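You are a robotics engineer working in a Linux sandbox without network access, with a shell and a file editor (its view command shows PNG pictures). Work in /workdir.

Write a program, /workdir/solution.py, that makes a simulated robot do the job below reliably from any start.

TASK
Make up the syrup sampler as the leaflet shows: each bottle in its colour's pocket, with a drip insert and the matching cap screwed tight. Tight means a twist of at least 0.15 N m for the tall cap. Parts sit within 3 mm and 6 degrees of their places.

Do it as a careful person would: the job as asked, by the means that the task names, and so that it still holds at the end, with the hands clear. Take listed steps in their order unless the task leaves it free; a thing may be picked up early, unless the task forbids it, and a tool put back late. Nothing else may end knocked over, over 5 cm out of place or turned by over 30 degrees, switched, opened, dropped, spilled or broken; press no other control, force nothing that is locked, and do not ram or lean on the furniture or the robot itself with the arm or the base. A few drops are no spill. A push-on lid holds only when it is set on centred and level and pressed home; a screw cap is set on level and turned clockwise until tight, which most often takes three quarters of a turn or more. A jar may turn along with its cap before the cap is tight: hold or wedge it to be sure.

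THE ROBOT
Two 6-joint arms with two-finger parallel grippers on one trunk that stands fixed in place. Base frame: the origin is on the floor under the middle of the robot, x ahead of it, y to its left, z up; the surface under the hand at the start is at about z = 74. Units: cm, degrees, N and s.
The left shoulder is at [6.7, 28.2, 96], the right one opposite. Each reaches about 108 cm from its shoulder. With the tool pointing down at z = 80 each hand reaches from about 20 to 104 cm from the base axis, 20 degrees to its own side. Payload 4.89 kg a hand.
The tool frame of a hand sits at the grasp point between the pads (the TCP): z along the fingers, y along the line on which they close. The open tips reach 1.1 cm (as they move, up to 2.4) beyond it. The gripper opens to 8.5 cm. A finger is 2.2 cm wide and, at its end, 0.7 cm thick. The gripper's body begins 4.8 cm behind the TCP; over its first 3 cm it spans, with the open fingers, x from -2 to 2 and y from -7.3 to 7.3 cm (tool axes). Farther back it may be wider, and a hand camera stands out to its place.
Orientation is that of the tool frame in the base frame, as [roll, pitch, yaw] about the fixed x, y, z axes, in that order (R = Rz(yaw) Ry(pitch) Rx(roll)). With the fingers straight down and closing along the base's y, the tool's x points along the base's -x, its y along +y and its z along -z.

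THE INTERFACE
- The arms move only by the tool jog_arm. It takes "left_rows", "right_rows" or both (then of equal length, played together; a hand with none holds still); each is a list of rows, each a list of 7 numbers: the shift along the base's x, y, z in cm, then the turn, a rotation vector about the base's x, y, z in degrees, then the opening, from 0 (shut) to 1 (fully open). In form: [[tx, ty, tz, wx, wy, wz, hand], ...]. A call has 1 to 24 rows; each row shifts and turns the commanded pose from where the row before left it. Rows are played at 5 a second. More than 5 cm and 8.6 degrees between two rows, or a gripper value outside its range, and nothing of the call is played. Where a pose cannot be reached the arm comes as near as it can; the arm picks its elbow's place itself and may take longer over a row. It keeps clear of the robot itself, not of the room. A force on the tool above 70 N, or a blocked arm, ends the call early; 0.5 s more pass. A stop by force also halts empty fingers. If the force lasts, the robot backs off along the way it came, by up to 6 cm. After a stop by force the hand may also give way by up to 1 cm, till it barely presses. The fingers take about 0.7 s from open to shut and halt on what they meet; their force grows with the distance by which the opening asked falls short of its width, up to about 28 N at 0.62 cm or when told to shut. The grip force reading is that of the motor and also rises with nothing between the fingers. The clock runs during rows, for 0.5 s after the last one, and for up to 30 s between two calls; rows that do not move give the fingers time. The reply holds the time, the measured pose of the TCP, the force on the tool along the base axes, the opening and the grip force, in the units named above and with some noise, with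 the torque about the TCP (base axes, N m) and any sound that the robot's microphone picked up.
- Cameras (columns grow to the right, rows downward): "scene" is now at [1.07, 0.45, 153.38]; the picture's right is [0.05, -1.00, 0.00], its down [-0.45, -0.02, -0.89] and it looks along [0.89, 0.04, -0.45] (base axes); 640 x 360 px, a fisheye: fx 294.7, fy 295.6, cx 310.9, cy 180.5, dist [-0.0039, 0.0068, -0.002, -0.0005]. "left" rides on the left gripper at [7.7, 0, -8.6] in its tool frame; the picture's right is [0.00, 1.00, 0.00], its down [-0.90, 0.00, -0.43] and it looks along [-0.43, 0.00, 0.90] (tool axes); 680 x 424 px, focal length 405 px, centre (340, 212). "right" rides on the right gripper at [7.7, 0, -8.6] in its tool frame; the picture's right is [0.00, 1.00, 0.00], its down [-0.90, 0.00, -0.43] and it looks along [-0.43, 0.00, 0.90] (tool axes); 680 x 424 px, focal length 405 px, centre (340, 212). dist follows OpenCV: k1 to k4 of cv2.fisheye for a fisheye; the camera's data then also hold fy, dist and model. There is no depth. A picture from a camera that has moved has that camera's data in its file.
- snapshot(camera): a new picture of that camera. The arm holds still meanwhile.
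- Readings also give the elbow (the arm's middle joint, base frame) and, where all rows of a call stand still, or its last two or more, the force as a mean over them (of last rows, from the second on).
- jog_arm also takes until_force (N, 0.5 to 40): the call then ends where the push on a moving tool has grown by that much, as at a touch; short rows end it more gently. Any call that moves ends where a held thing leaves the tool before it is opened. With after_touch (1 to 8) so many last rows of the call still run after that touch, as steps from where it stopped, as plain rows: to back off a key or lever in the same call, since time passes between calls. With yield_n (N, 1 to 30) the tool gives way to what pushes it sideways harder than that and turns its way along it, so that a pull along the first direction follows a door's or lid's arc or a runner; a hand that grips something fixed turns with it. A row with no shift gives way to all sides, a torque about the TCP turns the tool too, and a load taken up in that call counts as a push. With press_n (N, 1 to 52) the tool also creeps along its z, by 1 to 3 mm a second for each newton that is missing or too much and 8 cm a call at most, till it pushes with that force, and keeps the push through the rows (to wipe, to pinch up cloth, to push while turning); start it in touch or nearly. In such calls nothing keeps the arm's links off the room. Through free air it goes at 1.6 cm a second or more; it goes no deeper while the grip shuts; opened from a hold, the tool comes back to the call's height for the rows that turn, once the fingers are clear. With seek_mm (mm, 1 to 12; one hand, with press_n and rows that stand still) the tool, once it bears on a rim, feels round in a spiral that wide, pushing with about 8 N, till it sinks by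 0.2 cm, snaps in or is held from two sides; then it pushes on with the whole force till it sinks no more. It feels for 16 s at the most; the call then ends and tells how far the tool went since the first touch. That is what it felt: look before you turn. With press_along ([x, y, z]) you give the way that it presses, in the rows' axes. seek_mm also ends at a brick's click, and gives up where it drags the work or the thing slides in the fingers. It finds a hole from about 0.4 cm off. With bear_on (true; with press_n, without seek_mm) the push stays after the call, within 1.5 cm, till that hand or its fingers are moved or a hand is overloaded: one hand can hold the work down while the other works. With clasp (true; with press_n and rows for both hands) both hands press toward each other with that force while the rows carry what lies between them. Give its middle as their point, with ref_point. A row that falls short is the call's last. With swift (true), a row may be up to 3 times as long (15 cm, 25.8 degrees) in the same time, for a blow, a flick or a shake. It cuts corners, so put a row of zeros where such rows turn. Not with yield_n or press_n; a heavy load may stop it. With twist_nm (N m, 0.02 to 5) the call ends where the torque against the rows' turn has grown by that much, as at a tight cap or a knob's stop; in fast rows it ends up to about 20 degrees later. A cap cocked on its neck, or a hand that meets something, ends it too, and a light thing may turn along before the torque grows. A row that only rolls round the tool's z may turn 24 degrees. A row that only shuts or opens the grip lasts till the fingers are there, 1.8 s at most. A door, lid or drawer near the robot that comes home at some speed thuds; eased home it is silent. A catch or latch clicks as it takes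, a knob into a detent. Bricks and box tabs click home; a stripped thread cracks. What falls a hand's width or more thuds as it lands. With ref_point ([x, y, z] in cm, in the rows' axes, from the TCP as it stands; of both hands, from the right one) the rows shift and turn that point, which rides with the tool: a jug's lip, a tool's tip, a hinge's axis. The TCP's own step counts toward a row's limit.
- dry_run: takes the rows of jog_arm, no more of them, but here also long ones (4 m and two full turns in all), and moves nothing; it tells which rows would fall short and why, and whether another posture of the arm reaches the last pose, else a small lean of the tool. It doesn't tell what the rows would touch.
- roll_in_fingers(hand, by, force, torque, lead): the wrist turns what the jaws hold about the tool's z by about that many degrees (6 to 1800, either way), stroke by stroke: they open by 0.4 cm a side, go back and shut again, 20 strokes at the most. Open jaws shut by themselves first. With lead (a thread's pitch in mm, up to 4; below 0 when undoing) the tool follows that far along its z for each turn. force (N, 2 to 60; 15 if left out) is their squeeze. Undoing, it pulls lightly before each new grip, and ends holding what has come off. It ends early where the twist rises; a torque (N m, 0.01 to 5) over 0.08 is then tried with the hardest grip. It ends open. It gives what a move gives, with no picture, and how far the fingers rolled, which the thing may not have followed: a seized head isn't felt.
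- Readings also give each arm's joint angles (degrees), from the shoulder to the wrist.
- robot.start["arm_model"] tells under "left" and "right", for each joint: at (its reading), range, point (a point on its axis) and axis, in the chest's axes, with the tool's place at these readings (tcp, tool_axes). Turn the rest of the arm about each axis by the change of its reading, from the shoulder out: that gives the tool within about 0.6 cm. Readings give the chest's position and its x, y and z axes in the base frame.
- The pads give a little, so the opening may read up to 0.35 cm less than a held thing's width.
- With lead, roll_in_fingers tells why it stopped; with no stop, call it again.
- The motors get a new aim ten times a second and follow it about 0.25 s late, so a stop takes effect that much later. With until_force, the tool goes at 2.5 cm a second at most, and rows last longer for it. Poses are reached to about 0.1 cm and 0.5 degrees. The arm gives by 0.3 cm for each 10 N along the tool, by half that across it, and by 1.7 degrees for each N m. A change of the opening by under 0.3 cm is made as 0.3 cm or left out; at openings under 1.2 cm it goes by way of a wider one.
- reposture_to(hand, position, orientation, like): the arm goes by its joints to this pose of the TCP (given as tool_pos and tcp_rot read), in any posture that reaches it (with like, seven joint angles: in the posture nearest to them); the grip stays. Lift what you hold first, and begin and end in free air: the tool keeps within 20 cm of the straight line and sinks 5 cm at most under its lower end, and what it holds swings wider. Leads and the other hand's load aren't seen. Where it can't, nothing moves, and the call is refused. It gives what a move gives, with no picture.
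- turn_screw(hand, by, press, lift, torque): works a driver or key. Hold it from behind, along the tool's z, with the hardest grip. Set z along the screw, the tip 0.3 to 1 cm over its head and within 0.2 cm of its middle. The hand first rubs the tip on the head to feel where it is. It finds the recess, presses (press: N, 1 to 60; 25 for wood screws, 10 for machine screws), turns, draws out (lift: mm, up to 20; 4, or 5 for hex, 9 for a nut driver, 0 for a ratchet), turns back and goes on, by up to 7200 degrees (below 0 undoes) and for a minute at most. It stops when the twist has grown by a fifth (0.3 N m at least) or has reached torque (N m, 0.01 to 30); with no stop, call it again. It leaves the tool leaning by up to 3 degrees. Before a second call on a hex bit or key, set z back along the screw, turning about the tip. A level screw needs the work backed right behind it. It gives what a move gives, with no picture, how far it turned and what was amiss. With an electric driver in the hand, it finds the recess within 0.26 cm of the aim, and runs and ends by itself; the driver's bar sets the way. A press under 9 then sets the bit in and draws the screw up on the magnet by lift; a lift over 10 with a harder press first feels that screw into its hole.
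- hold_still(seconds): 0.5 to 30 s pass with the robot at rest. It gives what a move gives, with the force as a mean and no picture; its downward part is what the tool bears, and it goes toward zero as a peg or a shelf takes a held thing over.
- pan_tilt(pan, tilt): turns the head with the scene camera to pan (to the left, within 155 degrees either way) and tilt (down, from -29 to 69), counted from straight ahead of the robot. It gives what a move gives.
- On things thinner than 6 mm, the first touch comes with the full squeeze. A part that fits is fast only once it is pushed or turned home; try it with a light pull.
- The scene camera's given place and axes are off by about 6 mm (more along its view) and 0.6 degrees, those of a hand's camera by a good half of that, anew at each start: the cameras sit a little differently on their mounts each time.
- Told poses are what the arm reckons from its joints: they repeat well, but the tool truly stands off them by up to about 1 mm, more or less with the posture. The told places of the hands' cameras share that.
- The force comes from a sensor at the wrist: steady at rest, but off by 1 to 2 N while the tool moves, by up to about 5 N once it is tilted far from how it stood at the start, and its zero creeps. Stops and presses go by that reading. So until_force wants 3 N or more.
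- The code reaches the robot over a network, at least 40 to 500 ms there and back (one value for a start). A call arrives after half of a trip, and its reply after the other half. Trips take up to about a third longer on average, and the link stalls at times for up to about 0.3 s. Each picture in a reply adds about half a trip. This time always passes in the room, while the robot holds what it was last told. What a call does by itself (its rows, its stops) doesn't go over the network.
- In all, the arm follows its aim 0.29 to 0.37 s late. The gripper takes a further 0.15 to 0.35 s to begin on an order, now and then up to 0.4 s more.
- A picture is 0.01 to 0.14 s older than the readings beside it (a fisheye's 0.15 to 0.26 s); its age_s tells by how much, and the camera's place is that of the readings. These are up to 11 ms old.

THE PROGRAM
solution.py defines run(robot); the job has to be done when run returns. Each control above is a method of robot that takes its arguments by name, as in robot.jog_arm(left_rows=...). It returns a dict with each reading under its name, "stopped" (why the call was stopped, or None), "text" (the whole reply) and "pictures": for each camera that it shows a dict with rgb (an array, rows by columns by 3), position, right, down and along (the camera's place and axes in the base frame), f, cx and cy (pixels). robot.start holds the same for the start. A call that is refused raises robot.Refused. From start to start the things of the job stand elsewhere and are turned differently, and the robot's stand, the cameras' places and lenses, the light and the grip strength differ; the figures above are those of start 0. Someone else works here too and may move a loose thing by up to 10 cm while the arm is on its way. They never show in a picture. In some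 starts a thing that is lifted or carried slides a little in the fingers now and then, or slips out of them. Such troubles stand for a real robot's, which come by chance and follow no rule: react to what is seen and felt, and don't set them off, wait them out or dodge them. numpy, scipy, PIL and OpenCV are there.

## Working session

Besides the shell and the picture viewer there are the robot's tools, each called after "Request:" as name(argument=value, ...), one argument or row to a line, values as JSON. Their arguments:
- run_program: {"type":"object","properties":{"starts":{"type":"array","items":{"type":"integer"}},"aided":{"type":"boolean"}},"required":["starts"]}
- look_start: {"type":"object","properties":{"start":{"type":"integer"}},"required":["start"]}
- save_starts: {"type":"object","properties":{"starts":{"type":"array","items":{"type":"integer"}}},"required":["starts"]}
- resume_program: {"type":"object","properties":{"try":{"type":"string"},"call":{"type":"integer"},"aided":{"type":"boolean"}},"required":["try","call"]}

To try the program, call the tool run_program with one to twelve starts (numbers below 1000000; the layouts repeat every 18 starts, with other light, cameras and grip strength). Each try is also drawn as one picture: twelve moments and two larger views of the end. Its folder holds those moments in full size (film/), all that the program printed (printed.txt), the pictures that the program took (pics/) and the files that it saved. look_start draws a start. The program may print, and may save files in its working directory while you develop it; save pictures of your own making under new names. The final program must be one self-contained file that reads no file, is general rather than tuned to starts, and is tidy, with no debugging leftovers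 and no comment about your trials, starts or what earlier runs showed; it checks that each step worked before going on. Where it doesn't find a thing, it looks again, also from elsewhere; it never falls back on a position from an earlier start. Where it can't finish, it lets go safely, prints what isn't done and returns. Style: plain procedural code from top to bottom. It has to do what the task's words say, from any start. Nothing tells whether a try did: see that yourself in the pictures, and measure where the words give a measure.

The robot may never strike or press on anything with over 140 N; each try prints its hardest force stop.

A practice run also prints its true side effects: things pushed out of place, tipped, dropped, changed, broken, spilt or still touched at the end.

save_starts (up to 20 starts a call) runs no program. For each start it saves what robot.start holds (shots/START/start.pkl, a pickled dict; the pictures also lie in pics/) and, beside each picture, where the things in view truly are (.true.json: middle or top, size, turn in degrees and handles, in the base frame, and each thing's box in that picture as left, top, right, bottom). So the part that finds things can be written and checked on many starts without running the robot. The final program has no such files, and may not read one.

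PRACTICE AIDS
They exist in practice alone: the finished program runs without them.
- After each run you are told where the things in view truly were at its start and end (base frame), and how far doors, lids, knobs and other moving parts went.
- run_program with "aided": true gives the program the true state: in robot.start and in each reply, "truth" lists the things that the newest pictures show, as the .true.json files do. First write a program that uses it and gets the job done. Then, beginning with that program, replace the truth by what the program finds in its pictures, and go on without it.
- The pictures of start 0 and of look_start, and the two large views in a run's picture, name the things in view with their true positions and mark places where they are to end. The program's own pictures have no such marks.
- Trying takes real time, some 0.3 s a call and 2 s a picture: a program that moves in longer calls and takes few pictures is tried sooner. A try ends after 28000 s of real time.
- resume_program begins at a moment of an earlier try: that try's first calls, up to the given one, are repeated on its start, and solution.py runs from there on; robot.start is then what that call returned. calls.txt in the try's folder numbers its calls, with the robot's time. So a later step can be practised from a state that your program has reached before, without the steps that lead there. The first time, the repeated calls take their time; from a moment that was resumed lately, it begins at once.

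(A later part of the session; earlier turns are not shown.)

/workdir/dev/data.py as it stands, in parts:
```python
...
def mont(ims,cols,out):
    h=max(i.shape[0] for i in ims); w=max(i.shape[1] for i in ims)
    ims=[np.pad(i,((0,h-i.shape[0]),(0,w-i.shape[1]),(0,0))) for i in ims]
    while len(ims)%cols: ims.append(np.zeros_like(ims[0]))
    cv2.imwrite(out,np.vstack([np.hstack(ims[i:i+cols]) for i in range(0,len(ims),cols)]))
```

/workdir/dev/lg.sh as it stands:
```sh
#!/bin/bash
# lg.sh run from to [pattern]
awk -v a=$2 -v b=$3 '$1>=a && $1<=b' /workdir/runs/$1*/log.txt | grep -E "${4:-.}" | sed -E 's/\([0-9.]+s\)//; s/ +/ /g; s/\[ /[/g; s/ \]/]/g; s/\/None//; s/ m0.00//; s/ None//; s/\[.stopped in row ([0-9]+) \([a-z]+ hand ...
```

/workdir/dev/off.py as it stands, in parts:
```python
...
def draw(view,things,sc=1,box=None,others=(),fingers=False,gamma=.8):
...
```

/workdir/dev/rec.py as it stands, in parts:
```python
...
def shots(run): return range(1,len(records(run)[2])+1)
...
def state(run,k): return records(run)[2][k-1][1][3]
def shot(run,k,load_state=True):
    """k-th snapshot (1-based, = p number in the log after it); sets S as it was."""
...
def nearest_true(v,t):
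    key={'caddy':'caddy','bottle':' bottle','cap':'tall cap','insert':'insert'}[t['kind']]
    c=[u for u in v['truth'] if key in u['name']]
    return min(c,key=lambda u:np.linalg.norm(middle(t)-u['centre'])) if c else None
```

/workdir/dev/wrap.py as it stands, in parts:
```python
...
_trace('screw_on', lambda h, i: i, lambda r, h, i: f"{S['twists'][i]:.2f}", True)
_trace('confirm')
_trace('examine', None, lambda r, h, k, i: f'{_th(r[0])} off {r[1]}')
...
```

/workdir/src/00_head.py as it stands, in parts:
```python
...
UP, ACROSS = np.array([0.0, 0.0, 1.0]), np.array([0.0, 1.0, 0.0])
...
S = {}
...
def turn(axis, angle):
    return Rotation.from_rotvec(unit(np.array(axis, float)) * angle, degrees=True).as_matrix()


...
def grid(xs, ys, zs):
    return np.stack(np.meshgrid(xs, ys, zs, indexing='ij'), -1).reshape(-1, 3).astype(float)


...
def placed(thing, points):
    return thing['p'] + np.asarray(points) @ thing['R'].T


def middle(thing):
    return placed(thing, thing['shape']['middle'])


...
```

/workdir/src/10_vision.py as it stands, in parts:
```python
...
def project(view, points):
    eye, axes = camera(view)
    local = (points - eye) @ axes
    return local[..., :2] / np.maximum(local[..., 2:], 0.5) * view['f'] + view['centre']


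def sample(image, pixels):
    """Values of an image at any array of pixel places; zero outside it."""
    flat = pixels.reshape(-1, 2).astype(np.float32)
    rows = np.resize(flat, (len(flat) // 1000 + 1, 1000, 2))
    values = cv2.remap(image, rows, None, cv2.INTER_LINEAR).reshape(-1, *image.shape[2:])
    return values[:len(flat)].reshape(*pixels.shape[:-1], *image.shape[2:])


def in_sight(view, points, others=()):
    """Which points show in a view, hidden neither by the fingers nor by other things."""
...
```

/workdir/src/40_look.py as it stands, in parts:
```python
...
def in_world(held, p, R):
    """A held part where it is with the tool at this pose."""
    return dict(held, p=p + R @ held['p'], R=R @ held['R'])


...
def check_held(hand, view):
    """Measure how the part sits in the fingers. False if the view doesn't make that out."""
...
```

```bash
cd /workdir; cat > dev/sum.py <<'EOF'
import sys,glob,re
for d in sorted(glob.glob('/workdir/runs/'+sys.argv[1]+'*')):
    L=open(d+'/log.txt').read().split('\n'); s=int(d.split('start')[1]); out=[]
    for l in L:
        w=l.split()
        if len(w)<4: continue
        if w[3]=='pick' and w[4]!='->': out.append(' '+w[4][:3].replace('bot','B').replace('ins','I').replace('cap','C').replace('cad','K')+(f"{w[9]}/{w[11]}" if w[9]!='0' or w[11]!='0' else ''))
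        elif w[3]=='land': out.append('L'+w[-1])
        elif w[3]=='hover': out.append('h')
        elif w[3]=='feel_in': out.append('f')
        elif w[3]=='screw_on' and w[4]=='->': out.append('t'+w[5][2:])
        elif w[3]=='confirm': out.append('+')
        elif w[3]=='SETBACK': out.append(f"![{w[0]} {' '.join(w[5:w.index('@')])[:28]}]")
        elif w[3] in ('search','clear_way','unscrew','set_down_as_held','REFUSED','Traceback'): out.append(f'<{w[0]} {w[3]}>')
        elif w[3]=='END': out.append(' END '+' '.join(w[5:])[:40])
    print(s,f'L{s%18}',''.join(out)[:900])
EOF
sed -i "s/_trace('confirm')/_trace('confirm', None, lambda *a: '')/" dev/wrap.py; python3 dev/sum.py 015 | grep -v ^111
```

```text
108 L0  KL0 Bh Bh Bh Bh Bh Ih Ih Ih Ih Ih Cht25 Cht24 Cht24 Cht25 C90/1L90 C50/39L0 Cht25 END []
109 L1  KL0 Bh Bhh Bh Bh Bh Ih Ih Ih I![304 part slipped out of the fing] Ih Cht28 Chft27 Cht25 Cht26 C50/41L0![525 part slipped out of the fing] C50/39L0![545 part slipped out of the fing] C50/40L0 Cht45 END []
110 L2  KL0 Bh Bh Bh Bh Bh Ih Ih![262 insert is not where it was] Ih Ih I20/42h Cht26 Cht27 C![443 part slipped out of the fing]![455 cap is not to be seen in its] C60/30L0 Cht27 C90/0L90 C50/40L0 Cht28 C90/1L90 C40/48L0 Cht25 END []
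112 L4  KL0 Bh Bh Bh Bh Bh Ih Ih Ih I10/10hf I110/2L62 I20/42h Cht26 Cht26 C0/19ht26 C10/10L0 Cht26 C50/40L0 Cht25 END []
113 L5  KL0 Bh Bh Bh Bh B50/41L0 Bh Ih Ih Ih I20/42h I90/29L62 I20/42h Cht27 Cht26 Cht24 C50/40L0 Cht27 C110/18L90 C50/40L0 Cht26 END []
114 L6  KL0 Bh Bh Bh Bh Bh![214 insert is not where it was] Ih Ih Ih Ih I0/61h Cht26 Cht25 Cht25 Cht28 C90/1L90 C50/40L0 Cht24 END []
115 L7  KL0 Bh Bh Bh Bh B![190 part slipped out of the fing]![201 bottle is not to be seen in ] B90/1L90 B50/41L0<245 search> Bh Ih Ih Ih Ih Ih Cht27 Cht25 C90/1L90 C50/39L0 Chft31 C100/9L90 C50/39L0 Cht28 C90/0L90 C50/39L0 Cht25 END []
116 L8  KL0 Bh Bh Bh Bh Bh Ih Ih Ih I110/2L62 I20/43h I110/1L62 I20/43h Cht25 Cht24 Cht25 Cht25 C50/41L0 C![563 part slipped out of the fing]![579 cap is not to be seen in its] C50/39L0 Cht28 END []
117 L9  K![56 caddy is no longer where it ] KL0 Bh B
118 L10  KL0 Bh Bh Bh Bh B50/41L0 Bh Ih Ih Ih Ih Ih Chft25 Cht25 Cht24 Cht25 Cht26 END []
119 L11  KL0 Bh Bh Bh Bh Bh Ih Ih Ih Ih Ih Cht24 Cht28 C10/10L0![425 part slipped out of the fing] Chft26 C10/10L0 Cht29 C50/39L0 Cht24 END []
```

```bash
cd /workdir; W=200 dev/lg.sh 015_start109 518 548 'SETBACK|pick|land|held|creep|\. '; echo; W=200 dev/lg.sh 015_start109 596 612 '\. ' | cut -c1-190; echo; W=160 dev/lg.sh 015_start115 186 250 'SETBACK|pick|land|held|inspect|search'; cat runs/015*/log.txt | grep -oE "(sound|heard|microphone)[^']{0,80}" | sort | uniq -c
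```

```text
 520 p145 1192.6 creep -> 0.07 F [-1.3 2.6 -0.3] 
 522 p145 1196.5 pick -> p [1.23 0. 2.87] [-0.77 0. -0.64] cherry o 2.89 [err [0.03 -0.24 2.59] tilt 90] 
 523 p146 1196.5 held True p [1.16 -0.03 3.02] [-0.75 0. -0.67] cherry o 2.89 [err [-0. -0.19 0.08] tilt 90] sup 0.92 
 523 p146 1196.5 land [74. -24. 74.8] tilt 0
 524 p146 1196.5 . {} [73.58, -28.32, 79.72] roll 3.9 F [-0.6, 1.1, -1.5] T [-0.01, -0.18, -0.1] o 0.0  STOP14 the held thing left the tool; 
 525 p146 1202.0 SETBACK the part slipped out of the fingers @ land>travel>glide>follow
 537 p151 1229.5 pick cap right cost 3.1 slant 50 lean 39 roll 28 open 4.2
 540 p152 1236.8 creep -> -0.03 F [-1.3 2.5 0.] 
 542 p152 1240.5 pick -> p [1.23 0. 2.87] [-0.77 0. -0.64] cherry o 2.89 [err [0.01 -0.25 2.58] tilt 89] 
 543 p153 1240.5 held True p [1.18 -0.01 2.92] [-0.75 0. -0.66] cherry o 2.89 [err [0.11 -0.16 0.04] tilt 89] sup 0.91 
 543 p153 1240.5 land [74. -24. 74.8] tilt 0
 544 p153 1240.5 . {} [74.79, -25.33, 80.24] roll -8.2 F [0.0, 1.2, -0.7] T [-0.09, -0.05, -0.04] o 0.0  STOP11 the held thing left the tool; 
 545 p153 1246.8 SETBACK the part slipped out of the fingers @ land>travel>glide>follow

 596 p167 1367.5 . {'twist_nm': 0.1} [66.29, 15.79, 85.23] roll 120.4 F [0.8, 1.7, 2.2] T [-0.24, 0.06, 0.04] o 2.86 []
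 597 p167 1371.0 . {} [66.29, 15.78, 85.13] roll 120.4 F [0.0, 1.8, 0.0] T [-0.26, 0.0, 0.01] o 3.84 []
 598 p167 1372.8 . {} [66.39, 15.76, 85.11] roll -165.3 F [0.0, 1.7, -0.3] T [-0.24, 0.0, 0.01] o 3.84 []
 599 p167 1376.5 . {} [66.39, 15.76, 85.12] roll -165.2 F [0.3, 1.8, -0.1] T [-0.24, 0.03, 0.0] o 3.84 []
 600 p167 1378.1 . {} [66.39, 15.76, 85.12] roll -165.2 F [-0.2, 1.8, 0.0] T [-0.24, -0.01, 0.01] o 2.89 []
 601 p167 1380.1 . {'twist_nm': 0.1} [66.27, 15.7, 85.02] roll -20.5 F [0.5, 0.9, -0.2] T [-0.15, 0.01, -0.05] o 2.89  STOP20 the torque grew by the amount 
 602 p167 1385.8 . {} [66.23, 15.71, 85.02] roll -17.4 F [-0.5, 1.6, 0.1] T [-0.18, 0.06, 0.01] o 2.89 []
 603 p167 1387.5 . {} [66.28, 15.71, 85.02] roll -14.8 F [-0.6, 0.5, -0.6] T [-0.21, 0.0, 0.07] o 2.89 []
 604 p167 1389.3 . {} [66.27, 15.71, 85.02] roll -12.0 F [-0.6, 1.3, -0.1] T [-0.23, -0.05, 0.16] o 2.89 []
 605 p167 1391.1 . {} [66.26, 15.72, 85.01] roll -8.8 F [-0.5, -1.2, -0.3] T [-0.21, -0.04, 0.19] o 2.89 []
 606 p167 1392.8 . {} [66.24, 15.72, 85.01] roll -5.8 F [-0.6, 0.5, -0.1] T [-0.11, -0.05, 0.18] o 2.89 []
 607 p167 1394.6 . {} [66.25, 15.74, 85.01] roll -3.5 F [-0.1, -1.3, -0.4] T [-0.22, -0.03, 0.45] o 2.89 []
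 608 p167 1396.4 . {} [66.25, 15.74, 85.0] roll -2.4 F [0.1, 1.4, -0.4] T [-0.2, 0.0, 0.0] o 4.28 []
 609 p167 1398.2 . {} [66.27, 15.77, 88.51] roll -2.4 F [0.0, 1.5, -0.4] T [-0.22, -0.02, -0.02] o 4.28 []

 187 p62 466.6 pick -> p [-0. 0. 6.07] [0. 0. -1.] ginger o 3.6 [err [-0.01 -0.04 2.49] tilt 0 gin] 
 188 p63 466.6 held True p [0.04 -0. 6.] [-0.01 -0. -1.] ginger o 3.6 [err [-0.02 0.04 0.06] tilt 0 gin] sup 0.88 
 189 p63 466.6 . {} [75.34, 30.54, 92.64] roll 20.2 F [0.4, -0.1, 0.2] T [0.01, 0.08, 0.0] o 0.0  STOP5 the held thing left the tool; 
 190 p63 470.6 SETBACK the part slipped out of the fingers @ hover>travel>glide>follow
 201 p68 496.9 SETBACK the bottle is not to be seen in its place @ examine
 216 p75 530.9 inspect -> bottle/ginger [81.86 28.08 77.23] tilt 91 m0.65 [err [-0.04 0.08 0.13] tilt 90 gin] was [81.83 28.07 77.22]; loose 11 
 216 p75 530.9 pick bottle left cost 4.2 slant 90 lean 1 roll 20 open 6.1
 221 p76 545.8 pick -> p [4.8 0. 1.11] [-1. 0. -0.] ginger o 4.64 [err [-0.03 0.1 2.62] tilt 90 gin] 
 222 p77 545.8 held True p [4.87 0.02 1.06] [-1. -0. 0.] ginger o 4.64 [err [-0.08 0.04 0.16] tilt 90 gin] sup 0.69 
 222 p77 545.8 land [79.72 27.85 77.2] tilt 90
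 224 p78 552.7 held True p [4.87 0.01 1.06] [-1. -0. 0.] ginger o 4.64 [err [0.03 0.01 0.19] tilt 89 gin] sup 0.70 
 233 p80 570.8 inspect -> bottle/ginger [75.96 30.09 77.22] tilt 91 m0.72 [err [0.06 -0.01 0.12] tilt 90 gin] was [76.02 29.97 77.36]; loose 11 
 233 p80 570.8 pick bottle left cost 6.2 slant 50 lean 41 roll 32 open 6.1
 238 p81 585.1 pick -> p [-3.68 0. 4.19] [0.77 0. -0.64] ginger o 4.64 [err [0.05 -0.01 2.56] tilt 90 gin] 
 239 p82 585.1 held True p [-3.51 -0.01 4.22] [0.75 0. -0.66] ginger o 4.64 [err [-0.04 0.04 0.01] tilt 90 gin] sup 0.77 
 239 p82 585.1 land [74. 30. 74.8] tilt 0
 241 p83 590.9 held True p [-3.49 -0.02 4.3] [0.75 0. -0.66] lavender o 4.64 [err [-0.03 -0.01 0.02] tilt 0 gin] sup 0.84 
 245 p83 600.8 search bottle
      2 heard: thud
```

```bash
cd /workdir; cat > tmp/a9.py <<'EOF'
exec(open('/workdir/dev/rec.py').read())
T=[]
for run,k in (('015_start115',82),('015_start115',83),('015_start115',63)):
    v=shot(run,k); check_held('left',v); w=in_world(S['held']['left'],v['p'],v['R']); T.append(draw(v,[w],1.5,(project(v,middle(w)),np.array([150,150])),gamma=.7))
mont(T,3,'/workdir/tmp/a.png')
band = grid([1.85], np.linspace(-1.1, 1.1, 9), [5.5, 5.7, 5.9]); D={}
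for d in sorted(glob.glob('/workdir/runs/015*')):
    run=d.split('/')[-1]
    for k in shots(run):
        st=state(run,k); H=st['held']['left']
        if not H or H['kind']!='bottle' or st['stack'][-3] not in ('verify_hold','land'): continue
        v=shot(run,k); check_held('left',v); w=in_world(S['held']['left'],v['p'],v['R']); u=nearest_true(v,w)
        pts=placed(w,np.vstack([band @ turn(UP, a).T for a in range(0, 360, 90)])); pts=pts[in_sight(v,pts,[w])]
        hsv=np.median(cv2.cvtColor(sample(v['rgb'],project(v,pts))[None],cv2.COLOR_RGB2HSV)[0],0) if len(pts) else None
        D.setdefault(u['name'].split()[1],[]).append(f"{len(pts)}:"+(f"{hsv[0]:.0f},{hsv[1]:.2f},{hsv[2]:.0f}" if len(pts) else ''))
for c in D: print(c,' '.join(D[c]))
EOF
python3 tmp/a9.py
```

```text
lavender 27:265,0.44,98 27:261,0.47,103 27:263,0.45,99 27:268,0.41,83 27:263,0.47,111 27:262,0.47,79 27:257,0.48,126 27:264,0.44,98 27:263,0.44,104 27:256,0.47,64 27:257,0.47,100 27:259,0.47,81
cherry 27:351,0.70,121 27:352,0.70,102 27:358,0.66,111 27:351,0.68,98 27:354,0.64,95 27:356,0.64,51 27:353,0.66,80 27:352,0.71,77 27:352,0.66,139 27:353,0.68,108 27:355,0.70,95 27:353,0.69,104 27:356,0.68,86
ginger 27:25,0.77,175 27:25,0.79,135 27:23,0.70,119 27:23,0.74,143 27:25,0.79,138 27:25,0.80,137 27:23,0.76,102 27:24,0.73,160 51:21,0.62,144 52:22,0.65,129 42:19,0.08,181 42:215,0.38,106 27:23,0.71,167 27:25,0.79,140 27:24,0.74,136 27:24,0.77,116
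vanilla 27:44,0.61,149 27:45,0.64,147 27:45,0.66,174 27:45,0.64,166 27:44,0.63,128 27:45,0.60,97 27:44,0.67,119 27:43,0.61,145 27:43,0.65,117 27:45,0.60,144 27:44,0.63,107
mint 27:149,0.49,86 27:146,0.49,81 27:148,0.50,92 27:146,0.49,92 27:149,0.51,84 27:149,0.51,76 27:151,0.52,59 27:147,0.44,85 27:146,0.48,77 27:147,0.51,76 27:143,0.47,103 27:148,0.49,64
```

View /workdir/tmp/a.png

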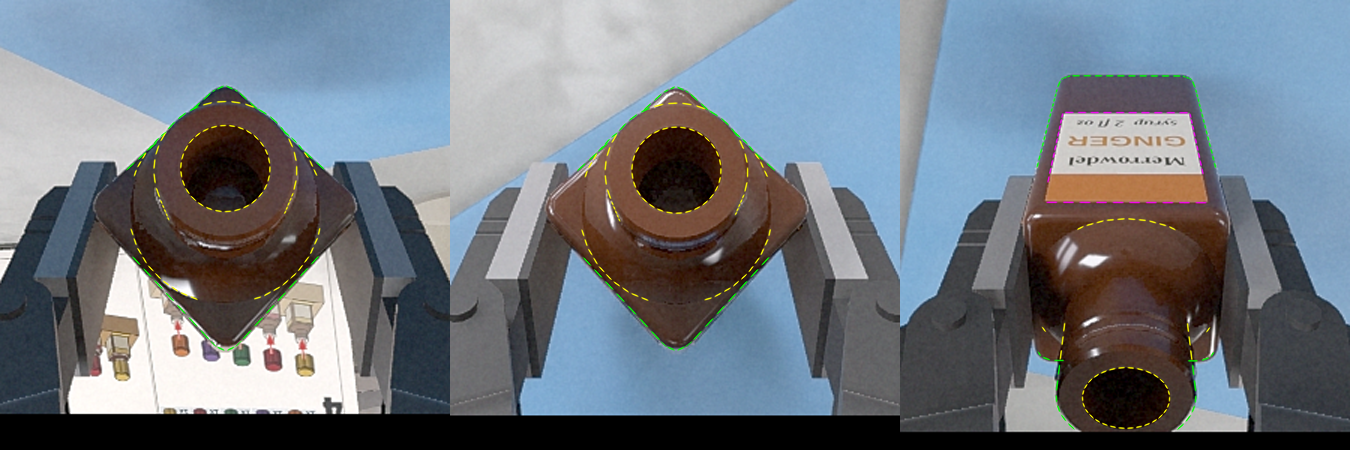

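```bash
cd /workdir; ls; wc -l src/*; cat src/00_head*
```

```text
__pycache__
dev
pics
runs
shots
solution.py
src
start0
tmp
  221 src/00_head.py
  175 src/10_vision.py
  209 src/20_find.py
  204 src/30_move.py
  206 src/40_look.py
  192 src/50_plan.py
  359 src/60_handle.py
  168 src/70_job.py
 1734 total
"""Make up the syrup sampler: bottles into the caddy, then drip inserts, then caps.

Lengths are in cm, angles in degrees. Every thing is a dict with a kind, a shape made of
convex solids, and a pose (p, R) of its foot; poses come from fitting the shape's edges to
pictures of the hand cameras. The same shapes serve to keep the hands clear.
"""
from functools import lru_cache
from itertools import islice

import cv2
import numpy as np
from scipy import ndimage
from scipy.optimize import linear_sum_assignment
from scipy.spatial import ConvexHull
from scipy.spatial.transform import Rotation

UP, ACROSS = np.array([0.0, 0.0, 1.0]), np.array([0.0, 1.0, 0.0])
TABLE = 74.0
SIDE = {'left': 1, 'right': -1}
HUES = {'vanilla': 46, 'cherry': 353, 'mint': 146, 'lavender': 261, 'ginger': 25}
POCKETS = np.array([[x, 0, 0.8] for x in (-11.2, -5.6, 0, 5.6, 11.2)])
CAMERA_AT = np.array([7.7, 0, -8.65])
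CAMERA_AXES = np.array([[0, 1, 0], [-0.9028, 0, -0.43], [-0.43, 0, 0.9028]]).T
CAP_WIDTH = 2.9

# Where the pads may take a thing: height on it, width there, its roll in the fingers, how far the tips pass, and a cost.
GRIPS = {
    'bottle': [(4.8, 3.6, 0, 1.0, 0), (4.8, 4.8, 45, 1.0, 4)],
    'cap': [(1.6, CAP_WIDTH, 0, 0.95, 0), (1.6, CAP_WIDTH, 0, 0.5, 1)],
    'insert': [(1.85, 1.22, 0, 0.55, 0), (1.85, 1.22, 0, 0.35, 0.7), (1.0, 2.04, 0, 0.7, 2), (1.0, 2.04, 0, 0.45, 3)],
    'caddy': [(2.2, 6.4, 0, 0.8, 0)],
}
MOST_SLANT = {'bottle': 10, 'insert': 20, 'cap': 0}
LEEWAY = {'bottle': 8, 'insert': 15, 'cap': 6}
PUT_DOWN = {'bottle': (0, 90), 'insert': (62,), 'cap': (0, 90)}

# Assembly: a part's foot above the bottle's when it is set on, and how far before that it meets the rim.
SEAT = {'insert': 7.7, 'cap': 7.95}
ENTRY = {'bottle': 2.6, 'insert': 0.9, 'cap': 0.85}
HOVER = TABLE + 13
THREAD, PITCH, MOST_TURN = 0.6, 0.3, 1200
TIGHT, TIGHT_ENOUGH = 0.24, 0.18

S = {}


class Setback(Exception):
    """A step didn't work out; the job goes on from a fresh look."""


# ---------------------------------------------------------------- geometry

def unit(v):
    return v / np.maximum(np.linalg.norm(v, axis=-1, keepdims=True), 1e-9)


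def turn(axis, angle):
    return Rotation.from_rotvec(unit(np.array(axis, float)) * angle, degrees=True).as_matrix()


def angle_between(a, b):
    return np.degrees(np.arccos(np.clip(unit(a) @ unit(b), -1, 1)))


def axes_along(axis, near_y):
    y = unit(near_y - axis * (axis @ near_y))
    return np.array([np.cross(y, axis), y, axis]).T


def wrap(angle, period=360):
    return (angle + period / 2) % period - period / 2


def ramp(x, low, high):
    return np.clip((x - low) / (high - low), 0, 1)


def grid(xs, ys, zs):
    return np.stack(np.meshgrid(xs, ys, zs, indexing='ij'), -1).reshape(-1, 3).astype(float)


def lathe(*profile):
    """Corners of a round body from its (radius, height) pairs."""
    a = np.radians(np.arange(0, 360, 12))
    return np.vstack([np.c_[r * np.cos(a), r * np.sin(a), np.full(len(a), z)] for r, z in profile])


def oblong(x, y, z, half_x, half_y):
    return np.array([x, y, z]) + np.array([[1, 1, 0], [-1, 1, 0], [-1, -1, 0], [1, -1, 0]]) * [half_x, half_y, 0]


def edge_samples(a, b, pitch):
    count = int(np.ceil(np.linalg.norm(b - a) / pitch))
    return [(a + (b - a) * (i + 0.5) / count, (b - a) / count) for i in range(count)]


def make_shape(solids, marks=(), pitch=0.3):
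    """Convex solids with samples of their edges, and of flat marks given as (outline, normal, sign).

    A sample holds its place, its run, the way out of the outline, the normals of the two faces
    beside it, and for a mark whether it looks more (1) or less (-1) like the thing than its rim.
    """
    hulls, samples = [ConvexHull(corners) for corners in solids], []
    planes = [np.unique(hull.equations.round(4), axis=0) for hull in hulls]
    for corners, hull in zip(solids, hulls):
        for i, neighbours in enumerate(hull.neighbors):
            for k, j in enumerate(neighbours):
                n1, n2 = hull.equations[[i, j], :3]
                if j > i and n1 @ n2 < 0.9999:
                    out = unit(n1 + n2)
                    for at, run in edge_samples(*corners[np.delete(hull.simplices[i], k)], pitch):
                        if sum((faces @ [*at, 1]).max() < 0.01 for faces in planes) == 1:
                            samples.append([*at, *run, *out, *n1, *n2, 1, 0])
    for outline, normal, sign in marks:
        for a, b in zip(outline, np.roll(outline, -1, 0)):
            out = unit(np.cross(b - a, normal))
            out *= np.sign(out @ (a - outline.mean(0)))
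            for at, run in edge_samples(a, b, pitch):
                samples.append([*at, *run, *out, *normal, *np.negative(normal), sign, 1])
    samples, corners = np.array(samples), np.vstack(solids)
    middle = (corners.min(0) + corners.max(0)) / 2
    shape = dict(zip(('at', 'run', 'out', 'n1', 'n2'), np.split(samples[:, :15], 5, 1)))
    return dict(shape, sign=samples[:, 15], mark=samples[:, 16] > 0, solids=solids, planes=planes,
                corners=corners, middle=middle, radius=np.linalg.norm(corners - middle, axis=1).max())


def bottle_shape():
    rounding = 0.36 * unit(grid([0, 1], [0, 1], [0, 1])[1:])
    body = np.vstack([grid([-1.44 - x, 1.44 + x], [-1.44 - y, 1.44 + y], [0.36 - z, 6.11 + z]) for x, y, z in rounding])
    label = np.array([[1.8, -1.43, 2.54], [1.8, 1.43, 2.54], [1.8, 1.43, 6.11], [1.8, -1.43, 6.11]])
    marks = [(label @ turn(UP, a).T, turn(UP, a)[:, 0], -1) for a in range(0, 360, 90)]
    return make_shape([body, lathe((1.72, 6.47), (1.41, 6.78), (1.04, 7.15)), lathe((1.04, 7.15), (1.04, 8.6))],
                      marks + [(lathe((0.65, 8.6)), UP, 0)])


def caddy_shape():
    marks = [(oblong(x, 0, 3.4, 1.89, 1.89), UP, 0) for x in POCKETS[:, 0]]
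    marks += [(oblong(x, -2.58, 3.4, 1.8, 0.45), UP, -1) for x in POCKETS[:, 0]]
    return make_shape([grid([-14.6, 14.6], [-3.2, 3.2], [0, 3.4])], marks, 0.6)


def insert_shape(*marks):
    solids = [lathe((0.48, 0), (0.6, 0.18), (0.6, 0.9)), lathe((1.02, 0.9), (1.02, 1.1)), lathe((0.61, 1.1), (0.61, 2.08), (0.42, 2.4))]
    return make_shape(solids, [(lathe((0.14, 2.4))[::3], UP, -1), *marks], 0.15)


SHAPES = {
    'bottle': bottle_shape(),
    'caddy': caddy_shape(),
    'insert': insert_shape(),
    'insert close up': insert_shape(*[(lathe(rim), UP, 0) for rim in ((1.02, 1.1), (0.63, 1.1), (0.42, 2.4))],
                                    *[(lathe(rim), -UP, 0) for rim in ((1.02, 0.9), (0.48, 0))]),
    'cap': make_shape([lathe((1.46, 0), (1.46, 2.94), (1.22, 3.1))], [(lathe((1.03, 0)), -UP, 0)]),
    'board': make_shape([grid([-16, 16], [-11, 11], [0, 0.8])], pitch=1.0),
    'ring': make_shape([lathe((1.1, 0), (1.1, 0.95))], [(lathe((0.68, 0.95)), UP, 0)]),
    'cup': make_shape([lathe((4.3, 0), (5.55, 7.6))], [(lathe((5.22, 7.6)), UP, -1), (lathe((5.55, 7.6)), UP, 1)], 0.6),
    'leaflet': make_shape([np.vstack([grid([-9.4, 9.4], [-21, 21], [0]), grid([0], [-21, 21], [26.5])])], pitch=1.5),
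}

# How a part can rest: tilt of its axis, roll about that axis, and after what yaw it looks the same.
RESTS = {
    'bottle': [(0, 0, 90), (90, 0, 360), (90, 45, 360)],
    'insert': [(0, 0, 1), (62, 0, 360), (111, 0, 360)],
    'cap': [(0, 0, 1), (90, 0, 360), (180, 0, 1)],
}
LEAST_MERIT = {'bottle': 0.38, 'insert': 0.5, 'cap': 0.52}


def make_thing(kind, p, R, colour=None):
    return dict(kind=kind, shape=SHAPES[kind], p=np.array(p, float), R=np.array(R, float), colour=colour)


def rested(kind, spot, floor, yaw, tilt=0, roll=0, colour=None):
    """A thing that rests on a floor with its middle over a spot."""
    R = turn(UP, yaw) @ turn(ACROSS, tilt) @ turn(UP, roll)
    p = np.r_[spot[:2] - (R @ SHAPES[kind]['middle'])[:2], floor - (SHAPES[kind]['corners'] @ R[2]).min()]
    return make_thing(kind, p, R, colour)


def placed(thing, points):
    return thing['p'] + np.asarray(points) @ thing['R'].T


def middle(thing):
    return placed(thing, thing['shape']['middle'])


def distance(thing, points):
    """How far points lie outside a thing; below zero inside it."""
    local = (points - thing['p']) @ thing['R']
    return np.min([(local @ planes[:, :3].T + planes[:, 3]).max(-1) for planes in thing['shape']['planes']], 0)


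def ray_entry(thing, eye, points):
    """Where the rays from the eye (0) through the points (1) first enter a thing; inf if they miss."""
    start, rays = (eye - thing['p']) @ thing['R'], (points - eye) @ thing['R']
    first = np.full(len(points), np.inf)
    for planes in thing['shape']['planes']:
        rate = rays @ planes[:, :3].T + 1e-12
        t = -(planes[:, :3] @ start + planes[:, 3]) / rate
        enter, leave = np.where(rate < 0, t, 0).max(1), np.where(rate > 0, t, np.inf).min(1)
        first = np.where(enter < leave, np.minimum(first, enter), first)
    return first


def finger_reach(opening):
    """How far the fingertips stand beyond the TCP."""
    return np.sqrt(5.7 ** 2 - (opening / 2 - 0.52) ** 2) - 3.3 + 0.005 * opening


def finger_solids(opening):
    """Pad, backing and linkage of both fingers, in the tool's axes."""
    y, tip = opening / 2, finger_reach(opening)
    knuckle = 5.9 + 0.165 * opening
    pad = np.vstack([grid([-0.85, 0.85], [y, y + 0.7], [tip]), grid([-1.1, 1.1], [y, y + 0.7], [tip - 0.25, tip - 3.75])])
    back = grid([-0.75, 0.75], [y + 0.7, y + 1.35], [tip - 0.7, tip - 3.75])
    link = np.vstack([grid([-0.9, 0.9], [y + 0.2, y + 1.5], [tip - 3.75]), grid([-1.4, 1.4], [y + 0.2, y + 3.1], [tip - 4.9]),
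                      grid([-2, 2], [y], [tip - 5.2]), grid([-2, 2], [0.6, knuckle], [-8, -9.5])])
    return [solid * [1, side, 1] for solid in (pad, back, link) for side in (1, -1)]
```

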